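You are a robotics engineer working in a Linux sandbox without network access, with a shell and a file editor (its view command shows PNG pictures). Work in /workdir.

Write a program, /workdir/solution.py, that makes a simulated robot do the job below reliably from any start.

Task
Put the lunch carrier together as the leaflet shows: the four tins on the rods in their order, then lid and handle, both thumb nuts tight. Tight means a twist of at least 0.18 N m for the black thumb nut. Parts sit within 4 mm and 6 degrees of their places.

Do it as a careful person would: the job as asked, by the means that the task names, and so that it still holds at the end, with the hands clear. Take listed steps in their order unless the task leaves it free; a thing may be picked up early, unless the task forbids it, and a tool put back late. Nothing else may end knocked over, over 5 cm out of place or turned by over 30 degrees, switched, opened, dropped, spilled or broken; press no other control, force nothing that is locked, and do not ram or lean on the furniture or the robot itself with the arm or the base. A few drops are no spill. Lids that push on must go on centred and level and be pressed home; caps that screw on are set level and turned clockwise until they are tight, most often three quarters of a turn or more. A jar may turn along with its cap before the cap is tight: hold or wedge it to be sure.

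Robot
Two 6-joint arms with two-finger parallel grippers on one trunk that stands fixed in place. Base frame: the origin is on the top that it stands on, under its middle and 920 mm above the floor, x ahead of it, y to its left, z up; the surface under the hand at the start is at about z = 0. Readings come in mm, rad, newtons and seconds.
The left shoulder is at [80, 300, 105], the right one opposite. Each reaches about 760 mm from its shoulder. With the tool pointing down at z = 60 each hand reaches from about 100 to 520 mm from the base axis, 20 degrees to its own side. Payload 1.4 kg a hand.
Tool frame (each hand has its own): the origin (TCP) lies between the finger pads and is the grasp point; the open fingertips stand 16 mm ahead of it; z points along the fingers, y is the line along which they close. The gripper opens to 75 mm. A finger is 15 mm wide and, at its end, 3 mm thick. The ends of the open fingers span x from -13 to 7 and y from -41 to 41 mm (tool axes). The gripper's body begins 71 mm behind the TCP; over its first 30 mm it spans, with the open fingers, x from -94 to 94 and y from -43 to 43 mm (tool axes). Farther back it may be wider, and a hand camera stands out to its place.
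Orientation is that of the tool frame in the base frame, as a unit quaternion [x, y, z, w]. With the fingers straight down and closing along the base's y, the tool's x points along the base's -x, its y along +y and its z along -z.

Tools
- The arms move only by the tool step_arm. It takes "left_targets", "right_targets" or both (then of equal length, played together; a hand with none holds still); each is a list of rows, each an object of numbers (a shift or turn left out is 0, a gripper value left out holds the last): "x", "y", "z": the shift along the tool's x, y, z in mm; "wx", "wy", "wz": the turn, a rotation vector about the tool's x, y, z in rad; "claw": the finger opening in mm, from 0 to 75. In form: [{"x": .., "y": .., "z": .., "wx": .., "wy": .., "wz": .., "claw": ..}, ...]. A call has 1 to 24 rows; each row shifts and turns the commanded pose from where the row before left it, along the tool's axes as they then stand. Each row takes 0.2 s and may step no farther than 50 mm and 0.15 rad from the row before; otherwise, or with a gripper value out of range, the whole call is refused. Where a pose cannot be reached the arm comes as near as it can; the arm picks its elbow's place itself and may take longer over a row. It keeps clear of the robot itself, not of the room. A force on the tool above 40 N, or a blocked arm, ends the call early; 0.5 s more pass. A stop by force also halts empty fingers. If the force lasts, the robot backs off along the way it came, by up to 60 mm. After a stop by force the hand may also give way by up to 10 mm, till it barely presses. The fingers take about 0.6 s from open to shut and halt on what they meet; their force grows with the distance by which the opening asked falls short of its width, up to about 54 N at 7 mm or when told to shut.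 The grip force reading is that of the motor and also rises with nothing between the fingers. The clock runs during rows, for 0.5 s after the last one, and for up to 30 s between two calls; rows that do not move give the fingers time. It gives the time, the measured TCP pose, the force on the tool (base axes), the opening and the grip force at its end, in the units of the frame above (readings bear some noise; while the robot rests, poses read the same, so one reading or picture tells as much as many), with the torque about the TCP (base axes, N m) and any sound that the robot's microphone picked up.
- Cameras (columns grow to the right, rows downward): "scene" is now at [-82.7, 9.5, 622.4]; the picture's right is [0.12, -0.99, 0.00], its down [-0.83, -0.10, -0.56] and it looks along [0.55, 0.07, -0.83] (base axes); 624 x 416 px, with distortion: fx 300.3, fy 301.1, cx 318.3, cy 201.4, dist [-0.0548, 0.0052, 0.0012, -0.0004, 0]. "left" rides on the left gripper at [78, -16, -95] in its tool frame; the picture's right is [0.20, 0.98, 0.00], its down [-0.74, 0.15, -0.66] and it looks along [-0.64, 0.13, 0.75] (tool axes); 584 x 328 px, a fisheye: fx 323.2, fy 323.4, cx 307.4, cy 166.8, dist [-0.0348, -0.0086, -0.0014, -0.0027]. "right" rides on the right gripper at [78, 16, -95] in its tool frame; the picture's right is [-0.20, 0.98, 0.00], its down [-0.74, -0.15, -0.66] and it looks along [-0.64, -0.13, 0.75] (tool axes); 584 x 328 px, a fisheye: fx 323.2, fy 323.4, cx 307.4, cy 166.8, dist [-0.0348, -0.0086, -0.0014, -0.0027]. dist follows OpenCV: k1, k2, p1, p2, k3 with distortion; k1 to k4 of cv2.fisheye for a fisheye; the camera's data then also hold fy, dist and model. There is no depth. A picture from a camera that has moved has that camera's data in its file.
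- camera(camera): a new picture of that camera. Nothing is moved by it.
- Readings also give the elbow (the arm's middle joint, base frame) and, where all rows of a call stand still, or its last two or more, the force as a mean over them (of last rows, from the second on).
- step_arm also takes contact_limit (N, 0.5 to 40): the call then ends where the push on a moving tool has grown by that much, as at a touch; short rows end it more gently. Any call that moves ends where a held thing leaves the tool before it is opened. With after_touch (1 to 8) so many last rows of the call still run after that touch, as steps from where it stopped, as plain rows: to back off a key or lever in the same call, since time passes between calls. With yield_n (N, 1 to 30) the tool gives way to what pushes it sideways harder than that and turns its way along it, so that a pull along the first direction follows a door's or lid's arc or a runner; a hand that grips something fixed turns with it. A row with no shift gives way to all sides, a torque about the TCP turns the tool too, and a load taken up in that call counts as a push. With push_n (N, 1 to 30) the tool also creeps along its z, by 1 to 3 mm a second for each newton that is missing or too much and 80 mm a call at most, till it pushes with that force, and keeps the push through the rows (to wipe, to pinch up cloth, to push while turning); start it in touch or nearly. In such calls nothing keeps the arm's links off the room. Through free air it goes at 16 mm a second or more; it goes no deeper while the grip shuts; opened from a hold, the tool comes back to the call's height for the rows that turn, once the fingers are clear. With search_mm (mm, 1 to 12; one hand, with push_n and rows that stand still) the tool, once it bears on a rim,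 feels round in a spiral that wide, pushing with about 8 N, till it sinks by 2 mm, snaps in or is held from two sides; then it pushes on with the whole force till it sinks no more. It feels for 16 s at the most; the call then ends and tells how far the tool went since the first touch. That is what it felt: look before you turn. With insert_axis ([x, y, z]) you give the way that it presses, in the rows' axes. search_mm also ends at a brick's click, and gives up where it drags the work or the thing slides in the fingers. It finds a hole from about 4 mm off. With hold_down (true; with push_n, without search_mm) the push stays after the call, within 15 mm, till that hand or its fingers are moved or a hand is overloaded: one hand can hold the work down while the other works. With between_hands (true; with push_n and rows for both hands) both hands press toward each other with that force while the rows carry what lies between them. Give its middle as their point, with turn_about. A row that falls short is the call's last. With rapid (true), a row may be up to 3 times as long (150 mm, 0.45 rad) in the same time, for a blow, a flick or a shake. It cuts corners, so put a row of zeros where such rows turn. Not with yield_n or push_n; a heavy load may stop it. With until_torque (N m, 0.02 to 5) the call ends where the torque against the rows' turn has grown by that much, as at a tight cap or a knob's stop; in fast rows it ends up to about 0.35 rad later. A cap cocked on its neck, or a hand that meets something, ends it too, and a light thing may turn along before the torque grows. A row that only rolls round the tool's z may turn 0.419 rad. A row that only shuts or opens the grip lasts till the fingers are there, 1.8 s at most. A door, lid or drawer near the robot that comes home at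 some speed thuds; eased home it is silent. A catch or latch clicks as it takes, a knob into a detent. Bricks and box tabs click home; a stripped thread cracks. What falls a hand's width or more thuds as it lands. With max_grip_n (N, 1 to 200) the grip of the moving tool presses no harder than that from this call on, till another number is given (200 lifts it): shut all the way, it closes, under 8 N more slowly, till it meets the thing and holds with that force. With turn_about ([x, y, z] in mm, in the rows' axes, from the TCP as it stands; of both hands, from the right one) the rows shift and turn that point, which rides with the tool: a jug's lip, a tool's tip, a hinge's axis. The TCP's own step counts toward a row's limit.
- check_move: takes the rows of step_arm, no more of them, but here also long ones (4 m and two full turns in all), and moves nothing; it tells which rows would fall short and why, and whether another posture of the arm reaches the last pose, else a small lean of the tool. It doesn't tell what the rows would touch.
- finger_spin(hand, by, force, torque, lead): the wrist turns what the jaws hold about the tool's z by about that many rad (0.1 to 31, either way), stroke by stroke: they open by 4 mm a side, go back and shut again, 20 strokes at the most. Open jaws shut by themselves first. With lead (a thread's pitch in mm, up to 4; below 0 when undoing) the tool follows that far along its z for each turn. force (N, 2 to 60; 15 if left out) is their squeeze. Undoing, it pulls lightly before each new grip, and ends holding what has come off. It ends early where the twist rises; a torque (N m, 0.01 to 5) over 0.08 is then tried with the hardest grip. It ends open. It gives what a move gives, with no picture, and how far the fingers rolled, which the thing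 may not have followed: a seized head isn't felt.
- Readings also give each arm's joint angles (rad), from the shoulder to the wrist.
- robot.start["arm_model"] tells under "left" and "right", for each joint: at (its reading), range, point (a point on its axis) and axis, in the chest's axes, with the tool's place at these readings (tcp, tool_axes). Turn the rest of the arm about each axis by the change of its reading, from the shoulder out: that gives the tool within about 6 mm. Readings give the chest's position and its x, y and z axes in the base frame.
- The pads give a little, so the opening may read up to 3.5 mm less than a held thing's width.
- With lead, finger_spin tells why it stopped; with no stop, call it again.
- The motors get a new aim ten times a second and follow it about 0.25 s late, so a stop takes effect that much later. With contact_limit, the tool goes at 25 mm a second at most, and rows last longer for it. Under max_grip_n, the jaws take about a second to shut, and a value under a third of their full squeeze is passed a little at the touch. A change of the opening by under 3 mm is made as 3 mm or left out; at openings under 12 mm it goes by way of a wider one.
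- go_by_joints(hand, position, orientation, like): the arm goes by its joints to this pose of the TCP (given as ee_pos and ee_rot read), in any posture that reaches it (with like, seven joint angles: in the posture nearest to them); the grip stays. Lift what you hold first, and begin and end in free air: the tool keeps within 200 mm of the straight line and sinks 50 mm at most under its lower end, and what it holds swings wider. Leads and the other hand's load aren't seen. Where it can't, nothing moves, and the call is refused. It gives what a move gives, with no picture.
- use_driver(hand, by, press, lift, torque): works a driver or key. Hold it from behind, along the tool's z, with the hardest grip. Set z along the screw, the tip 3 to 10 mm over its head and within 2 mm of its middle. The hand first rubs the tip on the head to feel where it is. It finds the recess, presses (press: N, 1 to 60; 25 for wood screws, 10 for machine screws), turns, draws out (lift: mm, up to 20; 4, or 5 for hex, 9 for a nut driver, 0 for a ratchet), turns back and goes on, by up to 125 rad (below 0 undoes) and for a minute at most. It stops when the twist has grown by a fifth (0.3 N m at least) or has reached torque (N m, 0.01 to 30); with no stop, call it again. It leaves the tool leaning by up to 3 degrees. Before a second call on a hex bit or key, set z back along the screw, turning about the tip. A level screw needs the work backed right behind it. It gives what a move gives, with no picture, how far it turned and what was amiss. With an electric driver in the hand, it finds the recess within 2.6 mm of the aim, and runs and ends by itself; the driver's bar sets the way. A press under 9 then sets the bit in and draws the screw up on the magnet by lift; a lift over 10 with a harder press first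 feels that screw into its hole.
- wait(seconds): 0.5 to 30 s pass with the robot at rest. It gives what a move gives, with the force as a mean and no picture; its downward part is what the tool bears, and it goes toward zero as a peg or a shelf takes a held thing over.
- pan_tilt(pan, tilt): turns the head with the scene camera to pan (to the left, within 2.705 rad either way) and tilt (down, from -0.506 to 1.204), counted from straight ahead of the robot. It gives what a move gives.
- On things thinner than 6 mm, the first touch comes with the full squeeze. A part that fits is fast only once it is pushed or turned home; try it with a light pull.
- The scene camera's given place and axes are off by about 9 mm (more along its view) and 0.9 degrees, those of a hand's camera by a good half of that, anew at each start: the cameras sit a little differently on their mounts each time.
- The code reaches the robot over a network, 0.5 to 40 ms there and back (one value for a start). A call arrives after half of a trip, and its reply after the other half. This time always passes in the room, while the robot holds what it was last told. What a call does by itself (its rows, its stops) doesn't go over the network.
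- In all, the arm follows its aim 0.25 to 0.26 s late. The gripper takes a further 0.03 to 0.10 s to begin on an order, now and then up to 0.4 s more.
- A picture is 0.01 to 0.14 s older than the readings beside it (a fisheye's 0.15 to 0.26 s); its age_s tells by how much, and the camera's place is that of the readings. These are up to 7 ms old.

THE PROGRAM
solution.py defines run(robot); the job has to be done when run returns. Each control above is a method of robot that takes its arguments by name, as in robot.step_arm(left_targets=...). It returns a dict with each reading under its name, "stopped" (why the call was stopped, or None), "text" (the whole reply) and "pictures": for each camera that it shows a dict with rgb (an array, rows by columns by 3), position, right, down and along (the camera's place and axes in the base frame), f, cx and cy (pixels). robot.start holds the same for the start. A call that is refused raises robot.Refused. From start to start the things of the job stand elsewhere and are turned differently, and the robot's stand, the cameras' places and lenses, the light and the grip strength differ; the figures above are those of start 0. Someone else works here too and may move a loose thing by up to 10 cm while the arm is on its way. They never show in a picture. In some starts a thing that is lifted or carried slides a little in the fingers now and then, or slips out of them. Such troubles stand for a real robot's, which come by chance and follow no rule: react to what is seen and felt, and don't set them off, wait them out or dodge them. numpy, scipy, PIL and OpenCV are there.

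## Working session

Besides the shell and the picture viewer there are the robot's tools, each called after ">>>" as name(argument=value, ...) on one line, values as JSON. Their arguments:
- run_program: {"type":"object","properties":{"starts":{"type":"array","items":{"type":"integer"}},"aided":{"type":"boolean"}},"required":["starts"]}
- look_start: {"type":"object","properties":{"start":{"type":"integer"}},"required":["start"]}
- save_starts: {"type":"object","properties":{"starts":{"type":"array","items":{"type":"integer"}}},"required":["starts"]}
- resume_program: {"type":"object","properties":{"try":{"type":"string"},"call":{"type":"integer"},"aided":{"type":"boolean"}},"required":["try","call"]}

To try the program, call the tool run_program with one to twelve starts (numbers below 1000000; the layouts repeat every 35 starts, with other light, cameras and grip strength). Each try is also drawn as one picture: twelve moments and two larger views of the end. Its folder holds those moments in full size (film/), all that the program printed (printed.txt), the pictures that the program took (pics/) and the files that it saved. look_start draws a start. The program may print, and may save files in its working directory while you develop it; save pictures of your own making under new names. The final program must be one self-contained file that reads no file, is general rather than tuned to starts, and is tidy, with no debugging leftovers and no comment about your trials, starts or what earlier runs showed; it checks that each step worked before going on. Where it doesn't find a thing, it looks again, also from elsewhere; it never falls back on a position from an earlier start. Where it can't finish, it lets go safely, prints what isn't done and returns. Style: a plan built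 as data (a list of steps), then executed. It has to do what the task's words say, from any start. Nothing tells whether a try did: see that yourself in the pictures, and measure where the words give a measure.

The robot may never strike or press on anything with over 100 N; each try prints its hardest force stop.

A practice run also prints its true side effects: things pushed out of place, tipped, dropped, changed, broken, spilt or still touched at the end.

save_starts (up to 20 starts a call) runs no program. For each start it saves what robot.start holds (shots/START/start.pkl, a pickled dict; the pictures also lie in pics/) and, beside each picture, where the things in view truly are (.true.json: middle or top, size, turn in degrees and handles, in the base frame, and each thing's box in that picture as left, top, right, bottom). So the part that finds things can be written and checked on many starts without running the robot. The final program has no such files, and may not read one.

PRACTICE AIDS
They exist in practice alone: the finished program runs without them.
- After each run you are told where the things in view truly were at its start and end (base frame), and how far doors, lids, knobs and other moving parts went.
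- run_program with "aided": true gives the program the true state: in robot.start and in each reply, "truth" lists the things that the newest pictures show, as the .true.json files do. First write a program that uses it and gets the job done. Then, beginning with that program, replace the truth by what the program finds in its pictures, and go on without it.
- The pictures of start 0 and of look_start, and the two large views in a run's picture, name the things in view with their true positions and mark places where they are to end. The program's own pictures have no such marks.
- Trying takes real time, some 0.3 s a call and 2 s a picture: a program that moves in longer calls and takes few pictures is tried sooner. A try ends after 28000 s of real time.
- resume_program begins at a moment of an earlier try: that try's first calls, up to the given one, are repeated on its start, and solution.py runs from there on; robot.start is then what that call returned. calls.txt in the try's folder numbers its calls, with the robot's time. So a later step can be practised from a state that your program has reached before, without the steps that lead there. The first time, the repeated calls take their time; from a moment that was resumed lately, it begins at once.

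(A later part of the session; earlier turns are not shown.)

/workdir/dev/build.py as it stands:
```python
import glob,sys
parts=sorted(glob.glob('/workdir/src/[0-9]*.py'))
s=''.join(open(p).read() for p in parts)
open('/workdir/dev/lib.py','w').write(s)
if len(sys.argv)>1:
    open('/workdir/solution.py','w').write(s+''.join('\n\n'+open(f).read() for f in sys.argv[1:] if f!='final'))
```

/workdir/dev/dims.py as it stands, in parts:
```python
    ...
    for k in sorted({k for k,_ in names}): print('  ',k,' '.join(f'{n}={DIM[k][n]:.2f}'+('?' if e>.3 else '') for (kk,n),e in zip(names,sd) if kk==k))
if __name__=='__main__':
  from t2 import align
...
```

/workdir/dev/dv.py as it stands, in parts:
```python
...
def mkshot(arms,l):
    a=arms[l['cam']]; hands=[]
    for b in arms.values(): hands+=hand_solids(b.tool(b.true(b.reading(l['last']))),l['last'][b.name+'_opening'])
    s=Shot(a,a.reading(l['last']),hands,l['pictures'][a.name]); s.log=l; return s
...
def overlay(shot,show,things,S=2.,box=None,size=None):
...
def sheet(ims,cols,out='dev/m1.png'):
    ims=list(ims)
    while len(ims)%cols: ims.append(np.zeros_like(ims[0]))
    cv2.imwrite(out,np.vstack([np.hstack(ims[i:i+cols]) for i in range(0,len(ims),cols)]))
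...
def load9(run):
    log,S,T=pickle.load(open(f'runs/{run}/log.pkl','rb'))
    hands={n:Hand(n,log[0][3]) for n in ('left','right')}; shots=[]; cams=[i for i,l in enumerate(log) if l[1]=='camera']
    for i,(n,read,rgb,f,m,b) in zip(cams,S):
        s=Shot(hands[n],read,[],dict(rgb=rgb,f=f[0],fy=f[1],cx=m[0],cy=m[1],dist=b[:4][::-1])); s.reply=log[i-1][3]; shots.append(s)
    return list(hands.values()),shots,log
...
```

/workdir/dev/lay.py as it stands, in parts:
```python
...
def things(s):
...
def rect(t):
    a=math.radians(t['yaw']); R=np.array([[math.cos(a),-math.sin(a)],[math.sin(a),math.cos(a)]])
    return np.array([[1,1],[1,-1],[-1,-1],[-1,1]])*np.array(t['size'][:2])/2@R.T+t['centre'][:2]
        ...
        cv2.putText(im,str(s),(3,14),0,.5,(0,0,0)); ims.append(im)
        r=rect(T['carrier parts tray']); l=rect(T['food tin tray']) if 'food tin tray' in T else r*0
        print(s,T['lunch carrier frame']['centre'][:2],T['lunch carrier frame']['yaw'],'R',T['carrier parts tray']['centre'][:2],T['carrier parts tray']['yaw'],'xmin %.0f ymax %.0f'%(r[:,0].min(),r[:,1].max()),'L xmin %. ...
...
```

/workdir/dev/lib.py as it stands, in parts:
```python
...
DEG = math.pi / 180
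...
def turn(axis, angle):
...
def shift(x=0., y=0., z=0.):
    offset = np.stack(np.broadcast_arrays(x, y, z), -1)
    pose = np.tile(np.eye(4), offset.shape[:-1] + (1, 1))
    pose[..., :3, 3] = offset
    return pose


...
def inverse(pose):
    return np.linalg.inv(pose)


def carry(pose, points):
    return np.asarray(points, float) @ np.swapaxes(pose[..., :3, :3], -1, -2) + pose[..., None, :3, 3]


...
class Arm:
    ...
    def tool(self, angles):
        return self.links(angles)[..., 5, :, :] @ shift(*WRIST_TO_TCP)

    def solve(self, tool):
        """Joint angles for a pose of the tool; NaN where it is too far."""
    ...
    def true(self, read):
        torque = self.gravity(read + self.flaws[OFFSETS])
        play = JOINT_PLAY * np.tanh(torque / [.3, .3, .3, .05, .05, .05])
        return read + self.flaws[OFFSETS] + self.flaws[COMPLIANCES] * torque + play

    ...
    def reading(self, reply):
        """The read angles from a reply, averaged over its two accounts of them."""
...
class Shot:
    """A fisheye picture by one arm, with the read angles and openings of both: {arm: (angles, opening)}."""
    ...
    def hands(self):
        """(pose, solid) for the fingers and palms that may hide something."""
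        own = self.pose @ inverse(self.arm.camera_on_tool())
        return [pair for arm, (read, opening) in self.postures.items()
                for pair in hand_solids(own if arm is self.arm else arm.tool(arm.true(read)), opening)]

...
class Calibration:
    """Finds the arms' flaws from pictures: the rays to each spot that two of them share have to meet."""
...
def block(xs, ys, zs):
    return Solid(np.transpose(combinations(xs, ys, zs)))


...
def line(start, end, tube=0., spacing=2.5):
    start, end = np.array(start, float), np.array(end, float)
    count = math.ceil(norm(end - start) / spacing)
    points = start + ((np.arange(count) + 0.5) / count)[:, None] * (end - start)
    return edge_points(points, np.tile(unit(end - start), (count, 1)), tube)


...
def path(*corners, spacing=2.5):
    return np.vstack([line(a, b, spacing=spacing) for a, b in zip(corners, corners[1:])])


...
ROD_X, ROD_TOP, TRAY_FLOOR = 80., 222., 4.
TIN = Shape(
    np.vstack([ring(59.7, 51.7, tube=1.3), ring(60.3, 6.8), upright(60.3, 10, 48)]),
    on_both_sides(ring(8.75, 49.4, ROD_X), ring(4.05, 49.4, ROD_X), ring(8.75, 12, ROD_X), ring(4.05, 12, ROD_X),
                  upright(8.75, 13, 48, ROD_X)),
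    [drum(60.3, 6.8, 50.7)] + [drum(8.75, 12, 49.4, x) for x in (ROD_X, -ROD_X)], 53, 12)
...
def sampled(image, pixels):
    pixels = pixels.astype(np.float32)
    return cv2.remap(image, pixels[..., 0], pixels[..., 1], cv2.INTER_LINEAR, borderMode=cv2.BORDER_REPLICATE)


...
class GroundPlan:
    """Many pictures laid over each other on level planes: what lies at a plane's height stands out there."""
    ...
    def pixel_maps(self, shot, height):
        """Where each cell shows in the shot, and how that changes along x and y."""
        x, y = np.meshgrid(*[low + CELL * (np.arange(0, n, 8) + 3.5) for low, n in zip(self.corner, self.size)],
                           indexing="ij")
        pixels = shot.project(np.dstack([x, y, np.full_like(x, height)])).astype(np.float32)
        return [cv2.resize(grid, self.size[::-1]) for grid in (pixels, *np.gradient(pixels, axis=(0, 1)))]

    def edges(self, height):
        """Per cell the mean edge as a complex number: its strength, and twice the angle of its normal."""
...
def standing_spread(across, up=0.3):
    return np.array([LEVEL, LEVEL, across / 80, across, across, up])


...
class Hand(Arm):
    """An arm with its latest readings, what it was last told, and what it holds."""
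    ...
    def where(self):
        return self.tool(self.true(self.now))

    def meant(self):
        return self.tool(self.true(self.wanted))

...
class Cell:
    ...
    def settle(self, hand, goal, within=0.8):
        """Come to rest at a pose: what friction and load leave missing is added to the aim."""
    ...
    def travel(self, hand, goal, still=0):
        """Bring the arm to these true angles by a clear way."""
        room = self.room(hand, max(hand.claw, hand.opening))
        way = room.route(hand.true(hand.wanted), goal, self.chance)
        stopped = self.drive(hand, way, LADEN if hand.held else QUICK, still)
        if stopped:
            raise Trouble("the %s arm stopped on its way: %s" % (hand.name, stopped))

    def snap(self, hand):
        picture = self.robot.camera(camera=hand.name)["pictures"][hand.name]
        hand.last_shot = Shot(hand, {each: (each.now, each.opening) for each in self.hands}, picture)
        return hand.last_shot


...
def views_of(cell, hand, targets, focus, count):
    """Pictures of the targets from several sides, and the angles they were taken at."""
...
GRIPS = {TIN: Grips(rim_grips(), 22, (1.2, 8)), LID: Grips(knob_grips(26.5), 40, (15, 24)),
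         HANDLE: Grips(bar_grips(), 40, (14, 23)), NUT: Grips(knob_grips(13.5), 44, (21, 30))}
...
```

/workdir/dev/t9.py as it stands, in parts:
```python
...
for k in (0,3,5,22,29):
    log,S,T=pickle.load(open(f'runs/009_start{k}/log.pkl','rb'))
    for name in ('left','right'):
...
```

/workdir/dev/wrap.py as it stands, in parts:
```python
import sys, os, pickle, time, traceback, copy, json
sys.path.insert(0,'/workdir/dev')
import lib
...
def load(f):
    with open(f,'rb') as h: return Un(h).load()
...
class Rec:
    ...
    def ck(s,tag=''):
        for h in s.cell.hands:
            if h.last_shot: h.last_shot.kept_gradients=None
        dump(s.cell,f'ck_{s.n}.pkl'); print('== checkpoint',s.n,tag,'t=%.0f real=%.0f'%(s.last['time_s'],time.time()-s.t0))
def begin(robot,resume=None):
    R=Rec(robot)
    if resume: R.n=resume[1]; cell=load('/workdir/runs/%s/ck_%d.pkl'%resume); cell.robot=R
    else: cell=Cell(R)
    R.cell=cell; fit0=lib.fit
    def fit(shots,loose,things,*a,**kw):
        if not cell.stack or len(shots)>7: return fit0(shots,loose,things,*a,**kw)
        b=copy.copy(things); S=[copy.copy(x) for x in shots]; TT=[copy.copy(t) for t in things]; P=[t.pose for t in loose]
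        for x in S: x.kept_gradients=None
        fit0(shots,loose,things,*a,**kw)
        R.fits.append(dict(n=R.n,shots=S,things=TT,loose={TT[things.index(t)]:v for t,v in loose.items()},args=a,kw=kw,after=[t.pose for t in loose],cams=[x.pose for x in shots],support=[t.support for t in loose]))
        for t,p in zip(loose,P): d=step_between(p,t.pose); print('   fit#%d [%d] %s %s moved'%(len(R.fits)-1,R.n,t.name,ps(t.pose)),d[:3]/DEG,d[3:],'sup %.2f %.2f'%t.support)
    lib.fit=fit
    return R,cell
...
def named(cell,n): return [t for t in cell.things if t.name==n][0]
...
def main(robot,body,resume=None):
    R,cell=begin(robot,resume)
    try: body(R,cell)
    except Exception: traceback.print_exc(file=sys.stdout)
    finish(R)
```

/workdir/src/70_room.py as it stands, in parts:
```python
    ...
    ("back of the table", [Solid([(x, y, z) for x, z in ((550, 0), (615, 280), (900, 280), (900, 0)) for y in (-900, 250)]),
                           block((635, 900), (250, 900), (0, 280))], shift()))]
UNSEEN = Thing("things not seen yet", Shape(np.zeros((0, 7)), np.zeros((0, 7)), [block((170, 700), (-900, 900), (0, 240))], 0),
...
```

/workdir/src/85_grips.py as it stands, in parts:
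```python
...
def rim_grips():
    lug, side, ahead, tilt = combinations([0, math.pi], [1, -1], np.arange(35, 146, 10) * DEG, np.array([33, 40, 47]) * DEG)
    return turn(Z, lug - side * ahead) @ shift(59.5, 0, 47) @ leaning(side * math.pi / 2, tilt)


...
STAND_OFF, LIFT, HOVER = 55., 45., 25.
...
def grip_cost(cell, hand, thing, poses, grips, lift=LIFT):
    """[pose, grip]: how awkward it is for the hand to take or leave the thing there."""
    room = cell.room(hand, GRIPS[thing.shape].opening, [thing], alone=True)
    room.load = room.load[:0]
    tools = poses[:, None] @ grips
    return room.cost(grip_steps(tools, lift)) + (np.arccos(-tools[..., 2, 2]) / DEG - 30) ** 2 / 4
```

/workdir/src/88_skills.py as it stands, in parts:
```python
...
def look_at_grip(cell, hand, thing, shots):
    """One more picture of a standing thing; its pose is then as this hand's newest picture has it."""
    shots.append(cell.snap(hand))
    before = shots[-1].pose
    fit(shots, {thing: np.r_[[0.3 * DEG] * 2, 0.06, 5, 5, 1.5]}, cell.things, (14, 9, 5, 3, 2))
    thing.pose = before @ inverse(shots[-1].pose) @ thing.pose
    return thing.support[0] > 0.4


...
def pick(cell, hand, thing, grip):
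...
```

```bash
cd /workdir && cat > dev/vf.py <<'EOF'
# view fits: vf.py run idx[,idx...] [size]
import sys; sys.path.insert(0,'/workdir/dev')
from wrap import *
from dv import overlay,sheet
def getfit(L,i,after=True):
    f=L['fits'][i]; S=[copy.copy(s) for s in f['shots']]; TT=[copy.copy(t) for t in f['things']]; loose={TT[f['things'].index(t)]:v for t,v in f['loose'].items()}
    if after:
        for s,p in zip(S,f['cams']): s.pose=p
        for t,p in zip(loose,f['after']): t.pose=p
    return S,loose,TT
if __name__=='__main__':
    ims=[]
    for a in sys.argv[1:]:
        run,idx=a.split(':'); L=load(f'runs/{run}/log.pkl')
        for i in idx.split(','):
            S,loose,TT=getfit(L,int(i)); ims+=[overlay(s,loose,TT,1.6) for s in S]
    sheet(ims,2)
EOF
python3 dev/vf.py 010_start3:1 010_start5:1; python3 - <<'EOF'
import sys; sys.path.insert(0,'/workdir/dev')
from wrap import *
for r in ('010_start3','010_start5'):
    L=load(f'runs/{r}/log.pkl'); c=load(f'runs/{r}/ck_64.pkl'); h=c.hands[0]
    for n,m,kw,rep,st in L['log'][-6:]:
        if m=='step_arm': T=h.tool(h.true(h.reading(rep))); print(n,kw,rep['left_force'],rep['left_torque'],carry(inverse(L['fits'][-1]['after'][0]),[T[:3,3]]),T[:3,2],(st['left'][0]-h.reading(rep))/DEG)
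    print(GRIPS[TIN].poses[42 if '3' in r[4:] else 48][:3])
EOF
```

```text
64 {'right_targets': 12} [0.5, 1.0, -0.2] [-0.02, -0.07, 0.02] [[-28.87 282.23 315.81]] [ 0.51  0.52 -0.69] [ 0.21 -0.53  0.55  0.13 -0.13  0.51]
65 {'left_targets': 14} [-0.1, 1.1, 2.3] [-0.06, 0.09, -0.07] [[ 6.45 70.69 93.4 ]] [ 0.39  0.38 -0.84] [-0.07 -0.1   0.42 -0.61  0.61 -0.83]
67 {'left_targets': 10, 'contact_limit': 14} [-5.3, -2.9, -0.7] [-0.02, 0.08, 0.09] [[25.65 56.9  70.71]] [ 0.4   0.37 -0.84] [-0.14  0.    0.14 -0.62 -0.41  0.27]
69 {'left_targets': 9, 'contact_limit': 14} [4.4, 0.6, 4.7] [-0.14, 0.03, -0.06] [[30.9  53.06 55.86]] [ 0.4   0.37 -0.84] [ 0.02  1.52  0.68 -2.8   0.09  0.04]
[[-0.69  0.57  0.45 34.13]
 [ 0.48  0.82 -0.31 48.74]
 [-0.54  0.   -0.84 47.  ]]
64 {'right_targets': 12} [0.2, -0.1, 0.6] [-0.05, -0.02, -0.02] [[ 38.88 293.   318.18]] [ 0.52  0.55 -0.66] [-0.17 -0.15 -0.06 -0.04  0.38  0.12]
65 {'left_targets': 15} [-7.7, -1.1, -1.4] [-0.11, 0.05, -0.07] [[-13.43  65.02  91.43]] [ 0.1   0.54 -0.83] [-0.22  0.83 -1.27  0.24  0.39 -0.7 ]
67 {'left_targets': 9, 'contact_limit': 14} [1.7, -0.7, 3.2] [0.03, 0.07, 0.04] [[ 3.34 61.23 69.23]] [ 0.09  0.54 -0.84] [-0.05 -0.03  0.37 -0.53 -0.84  0.19]
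69 {'left_targets': 9, 'contact_limit': 14} [-2.1, -0.9, 3.6] [-0.07, -0.25, -0.03] [[12.46 60.78 53.29]] [ 0.09  0.54 -0.84] [ 0.56  0.93  0.76 -2.3  -0.51  0.18]
[[-0.81  0.26  0.53 15.4 ]
 [ 0.22  0.97 -0.14 57.47]
 [-0.54  0.   -0.84 47.  ]]
```

View /workdir/dev/m1.png

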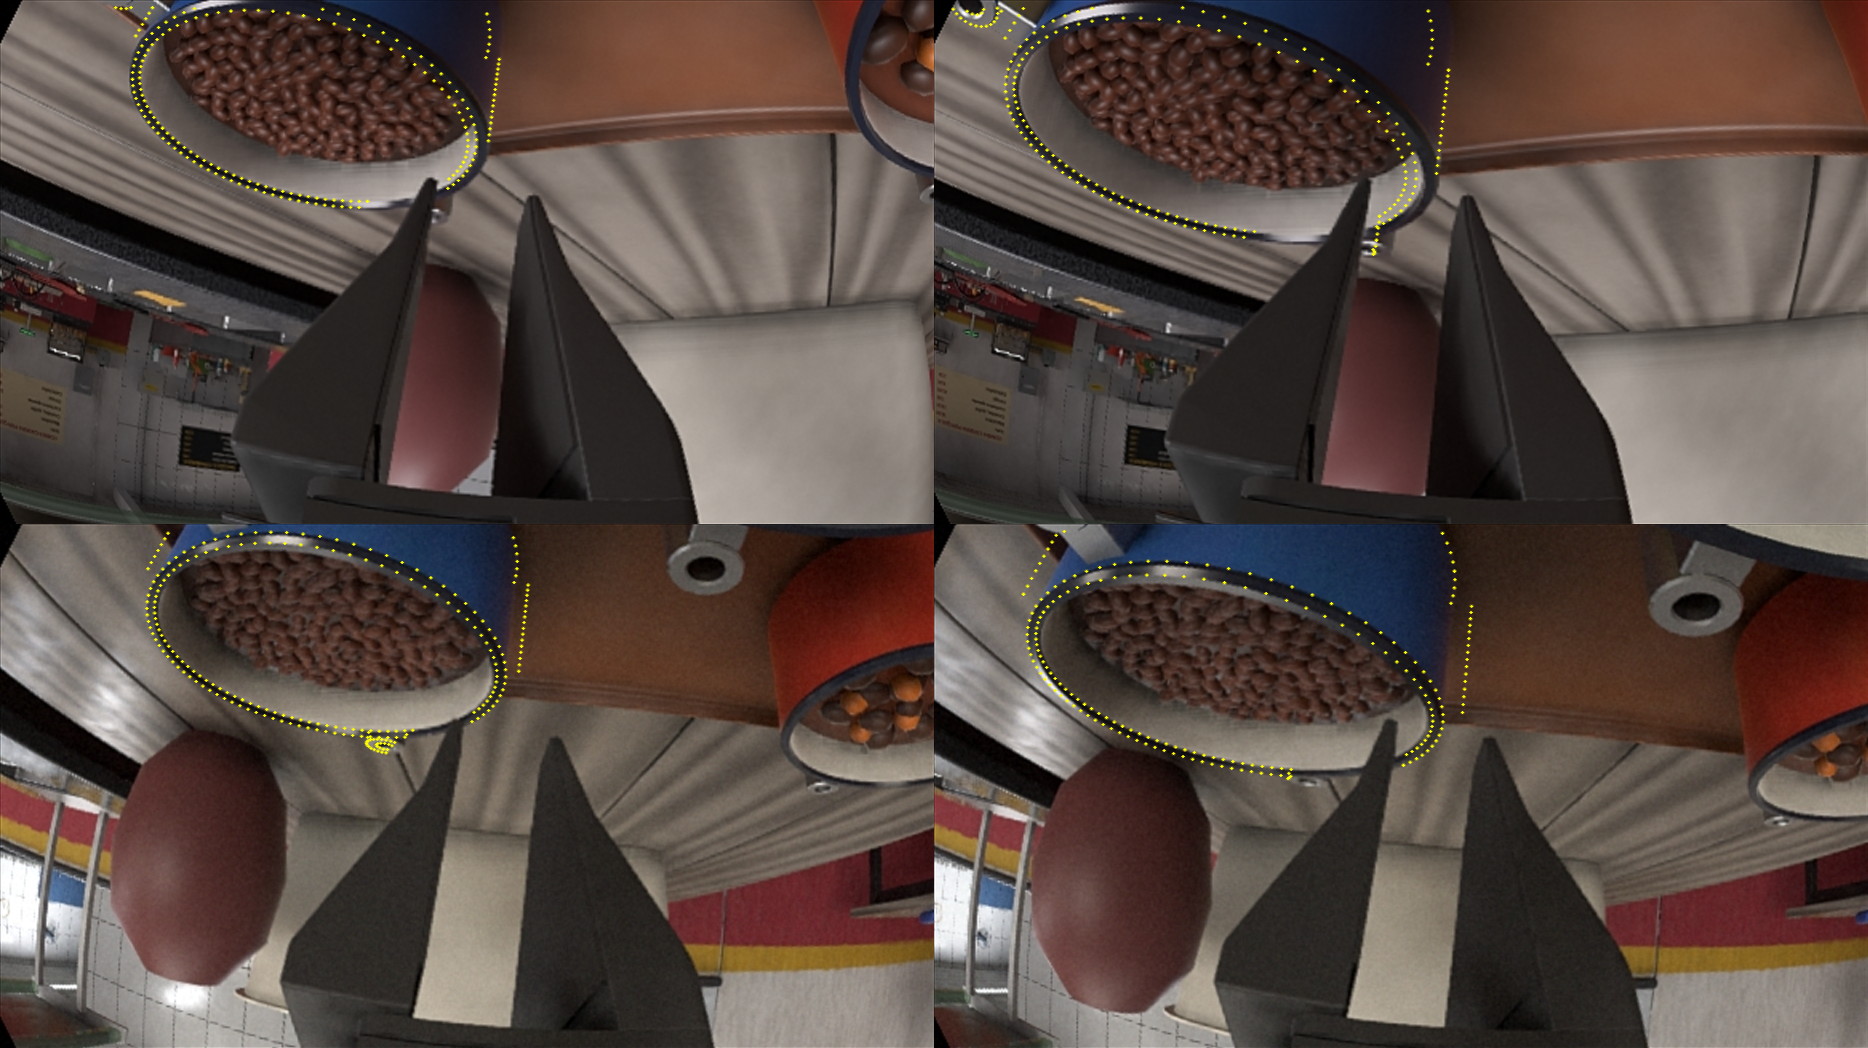

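```bash
cd /workdir && cat > dev/t11.py <<'EOF'
from dv import *
import lay
ims=[]
for k in (0,22):
    log,S,T=pickle.load(open(f'runs/009_start{k}/log.pkl','rb'))
    hands=[Hand(n,log[0][3]) for n in ('left','right')]; cams=[i for i,l in enumerate(log) if l[1]=='camera']; shots=[]
    for i,(n,read,rgb,f,m,b) in zip(cams,S):
        r=log[i-1][3]; shots.append(Shot(hands[n=='right'],{h:(h.reading(r),r[h.name+'_opening']) for h in hands},dict(rgb=rgb,f=f[0],fy=f[1],cx=m[0],cy=m[1],dist=b[:4][::-1])))
    Calibration(hands,shots); P=GroundPlan(shots,(-150,950,-1150,1150)); best=np.zeros(P.size); out=np.zeros(P.size+(3,),np.uint8)
    for s,f in zip(shots,P.fields):
        px,a,b=P.pixel_maps(s,0); w=np.abs(a[...,0]*b[...,1]-a[...,1]*b[...,0])*(sampled(f,px)[...,3]>.9); m=w>best; out[m]=sampled(s.rgb,px)[m]; best=np.maximum(best,w)
    out=np.ascontiguousarray(out[::-1,::-1,::-1])
    for y in range(-1000,1001,200): cv2.putText(out,str(y),(int(P.size[1]-(y+1150)/2)-15,12),0,.4,(0,255,255)); cv2.line(out,(int(P.size[1]-(y+1150)/2),14),(int(P.size[1]-(y+1150)/2),560),(0,255,255))
    for x in range(0,901,200): cv2.putText(out,str(x),(2,int(P.size[0]-(x+150)/2)),0,.4,(0,255,255)); cv2.line(out,(0,int(P.size[0]-(x+150)/2)),(1200,int(P.size[0]-(x+150)/2)),(0,255,255))
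    ims.append(out)
sheet(ims,1)
a=np.array([[lay.rect(lay.things(s)[k])[:,1].max() for k in ('food tin tray',)]+[lay.rect(lay.things(s)['carrier parts tray'])[:,1].min()] for s in range(35)]); print(a.min(0),a.max(0))
EOF
python3 dev/t11.py
```

```text
[ 535.91 -501.55] [ 803.61 -227.12]
```

View /workdir/dev/m1.png

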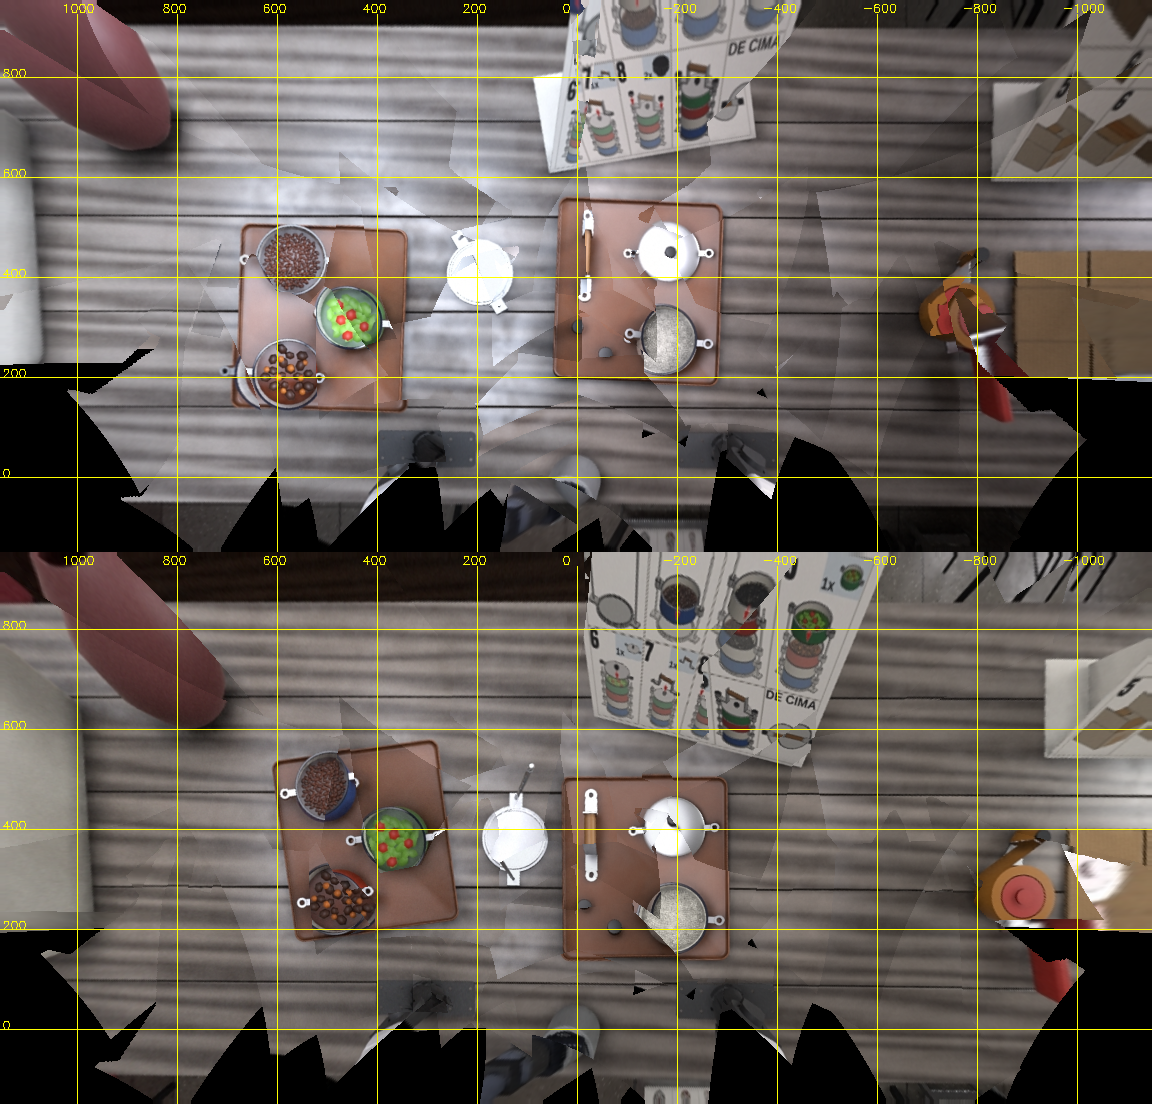

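```bash
cd /workdir && python3 - <<'EOF'
p='src/70_room.py'; s=open(p).read()
s=s.replace('''block((635, 900), (250, 900), (0, 280))], shift()))]''','''block((635, 900), (250, 900), (0, 280))], shift()),
    ("ends of the table", [block((0, 900), (-900, -630), (0, 150)), block((0, 900), (860, 1100), (0, 280))], shift()))]''')
open(p,'w').write(s)
p='src/50_fit.py'; s=open(p).read()
s+='''

def best_fit(shots, loose, things):
    """Fit with narrow and with wide searches, and keep what finds the most edges."""
    movers, results = list(loose) + shots, []
    start = [mover.pose for mover in movers]
    for reaches in ((4, 3, 2), (8, 5, 3, 2), (14, 9, 5, 3, 2), (22, 14, 9, 5, 3, 2)):
        for mover, pose in zip(movers, start):
            mover.pose = pose
        fit(shots, loose, things, reaches)
        results.append((sum(sum(thing.support) for thing in loose), [(mover.__dict__.copy()) for mover in movers]))
    for mover, state in zip(movers, max(results, key=lambda result: result[0])[1]):
        mover.__dict__.update(state)
'''
s=s.replace("[(mover.__dict__.copy()) for mover in movers]","[vars(mover).copy() for mover in movers]").replace("mover.__dict__.update(state)","vars(mover).update(state)")
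open(p,'w').write(s)
p='src/85_grips.py'; s=open(p).read()
s=s.replace("@ shift(59.5, 0, 47) @","@ shift(59.2, 0, 39.5 + 16 * np.cos(tilt) + 6 * np.sin(tilt)) @")
open(p,'w').write(s)
p='src/88_skills.py'; s=open(p).read()
s=s.replace("fit(shots, {thing: np.r_[[0.3 * DEG] * 2, 0.06, 5, 5, 1.5]}, cell.things, (14, 9, 5, 3, 2))","best_fit(shots, {thing: np.r_[[0.3 * DEG] * 2, 0.06, 5, 5, 1.5]}, cell.things)")
open(p,'w').write(s)
p='dev/wrap.py'; s=open(p).read()
s=s.replace("fit0=lib.fit","fit0=lib.best_fit").replace("lib.fit=fit","lib.best_fit=fit").replace("        if not cell.stack or len(shots)>7: return fit0(shots,loose,things,*a,**kw)\n","")
open(p,'w').write(s)
EOF
python3 dev/build.py; cat > solution.py <<'EOF'
import sys; sys.path.insert(0,'/workdir/dev')
from wrap import *
def body(R,cell):
    h,o=cell.hands; t=named(cell,'blue tin'); F=cell.stack[0]; G=GRIPS[TIN].poses
    seats=shift(z=6.8)@turn(Z,np.array([0,math.pi]))
    c=grip_cost(cell,h,t,t.pose[None],G)+grip_cost(cell,h,t,F.pose@seats,G,ROD_TOP+HOVER-18.8); k,g=np.unravel_index(c.argmin(),c.shape); print('cost',c.min(),k,g)
    pick(cell,h,t,G[g]); state(R,h,'picked'); R.ck('picked')
    goal=lambda z:F.pose@shift(z=z-6.8)@seats[k]@h.grip
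    cell.travel(h,h.solve(goal(210+HOVER)),still=2); state(R,h,'hover'); cell.settle(h,h.meant(),1.5); state(R,h,'settled')
    S,st=views_of(cell,o,[t,F],F.pose[:3,3]+[0,0,235],4); S.append(cell.snap(h))
    lib.best_fit(S,{t:np.r_[[3*DEG]*3,4,4,4],F:standing_spread(3,1)},cell.things); h.grip=inverse(t.pose)@h.where(); cell.extra=(k,st); R.ck('measured')
def run(robot): main(robot,body,('010_start5',64))
EOF
```

```text
(no output)
```

>>> resume_program(try="010_start5", call=64, aided=true)

```text
start 5: the program ran to its end; ended at 202 s after 37 calls; force stops 0; side effects: lc bean is still touched; picture: runs/011_start5/film.png
truly, at the start (base frame, mm): lunch carrier frame middle [355.0, 94.0, 111.0], turned -6.0 degrees; blue bean tin middle [500.0, 483.0, 30.0], turned -84.0 degrees; white rice tin middle [271.0, -277.0, 30.0], turned -102.0 degrees; red stew tin middle [284.0, 464.0, 30.0], turned -87.0 degrees; green salad tin middle [403.0, 344.0, 30.0], turned -85.0 degrees; lunch carrier lid middle [448.0, -306.0, 20.0], turned -96.0 degrees; carrying handle middle [460.0, -141.0, 36.0], turned -9.0 degrees; black thumb nut middle [324.0, -105.0, 13.0], turned 81.0 degrees; black thumb nut middle [265.0, -154.0, 13.0], turned 81.0 degrees; carrier parts tray middle [379.0, -234.0, 7.0], turned -99.0 degrees; food tin tray middle [398.0, 409.0, 7.0], turned -85.0 degrees; leaflet middle [780.0, -171.0, 133.0], turned -92.0 degrees
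truly, at the end (base frame, mm): lunch carrier frame middle [355.0, 94.0, 111.0], turned -6.0 degrees; blue bean tin middle [362.0, 91.0, 259.0], turned 179.0 degrees; white rice tin middle [271.0, -277.0, 30.0], turned -102.0 degrees; red stew tin middle [284.0, 464.0, 30.0], turned -87.0 degrees; green salad tin middle [403.0, 344.0, 30.0], turned -85.0 degrees; lunch carrier lid middle [448.0, -306.0, 20.0], turned -96.0 degrees; carrying handle middle [460.0, -141.0, 36.0], turned -9.0 degrees; black thumb nut middle [324.0, -105.0, 13.0], turned 81.0 degrees; black thumb nut middle [265.0, -154.0, 13.0], turned 81.0 degrees; food tin tray middle [398.0, 409.0, 7.0], turned -85.0 degrees; carrier parts tray middle [379.0, -234.0, 7.0], turned -99.0 degrees
   0.45 -2.36  0.01] F [-5.1, 3.5, -11.9] T [0.28, 0.04, -0.09] open 4.6 lead [ 0.05 -0.76  0.61 -2.12 -0.86 -0.8 ]
   fit#2 [101] blue tin (371.9 81.4 235.3 yaw -2.52 tilt 0.86) moved [ 0.62 -0.19  4.79] [ 4.97 -0.74  0.04] sup 0.60 0.33
   fit#2 [101] frame (364.9 84.8 0.1 yaw 172.98 tilt 0.00) moved [ 0.   -0.    0.25] [-0.46  0.25 -0.05] sup 0.84 0.75
== checkpoint 101 measured t=202 real=87
```

```bash
cd /workdir && cat > dev/pr.sh <<'EOF'
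for r in ${@:-$(ls -d /workdir/runs/* | tail -1)}; do echo "## $r"; cut -c1-230 $r/printed.txt | grep -v '^ *$'; done
EOF
bash dev/pr.sh
```

```text
## /workdir/runs/011_start5
cost 261.95956917239636 1 48
   fit#0 [66] blue tin (517.1 471.9 4.9 yaw 95.16 tilt 0.25) moved [ 0.19 -0.15 -0.21] [ 0.13 -0.52  1.08] sup 0.60 0.55
   fit#1 [68] blue tin (516.6 472.9 5.2 yaw 95.23 tilt 0.28) moved [-0.    0.02  0.07] [-0.58  0.92 -0.17] sup 0.62 0.56
   picked [81] miss [-0.11 -0.04 -0.71  1.04 -2.41 -1.35] F [1.9, 0.9, -5.4] T [0.06, 0.36, 0.06] open 4.6 lead [-0.06 -0.41 -0.44 -1.51  0.39 -1.06]
== checkpoint 81 picked t=154 real=20
   hover [83] miss [ 0.86 -0.33  0.95 -0.4   1.8   1.86] F [-5.7, 4.1, -12.5] T [0.18, -0.11, -0.12] open 4.6 lead [-0.06 -0.41 -0.44 -1.51  0.39 -1.06]
   settled [88] miss [ 0.03 -0.12 -0.1   0.45 -2.36  0.01] F [-5.1, 3.5, -11.9] T [0.28, 0.04, -0.09] open 4.6 lead [ 0.05 -0.76  0.61 -2.12 -0.86 -0.8 ]
   fit#2 [101] blue tin (371.9 81.4 235.3 yaw -2.52 tilt 0.86) moved [ 0.62 -0.19  4.79] [ 4.97 -0.74  0.04] sup 0.60 0.33
   fit#2 [101] frame (364.9 84.8 0.1 yaw 172.98 tilt 0.00) moved [ 0.   -0.    0.25] [-0.46  0.25 -0.05] sup 0.84 0.75
== checkpoint 101 measured t=202 real=87
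```

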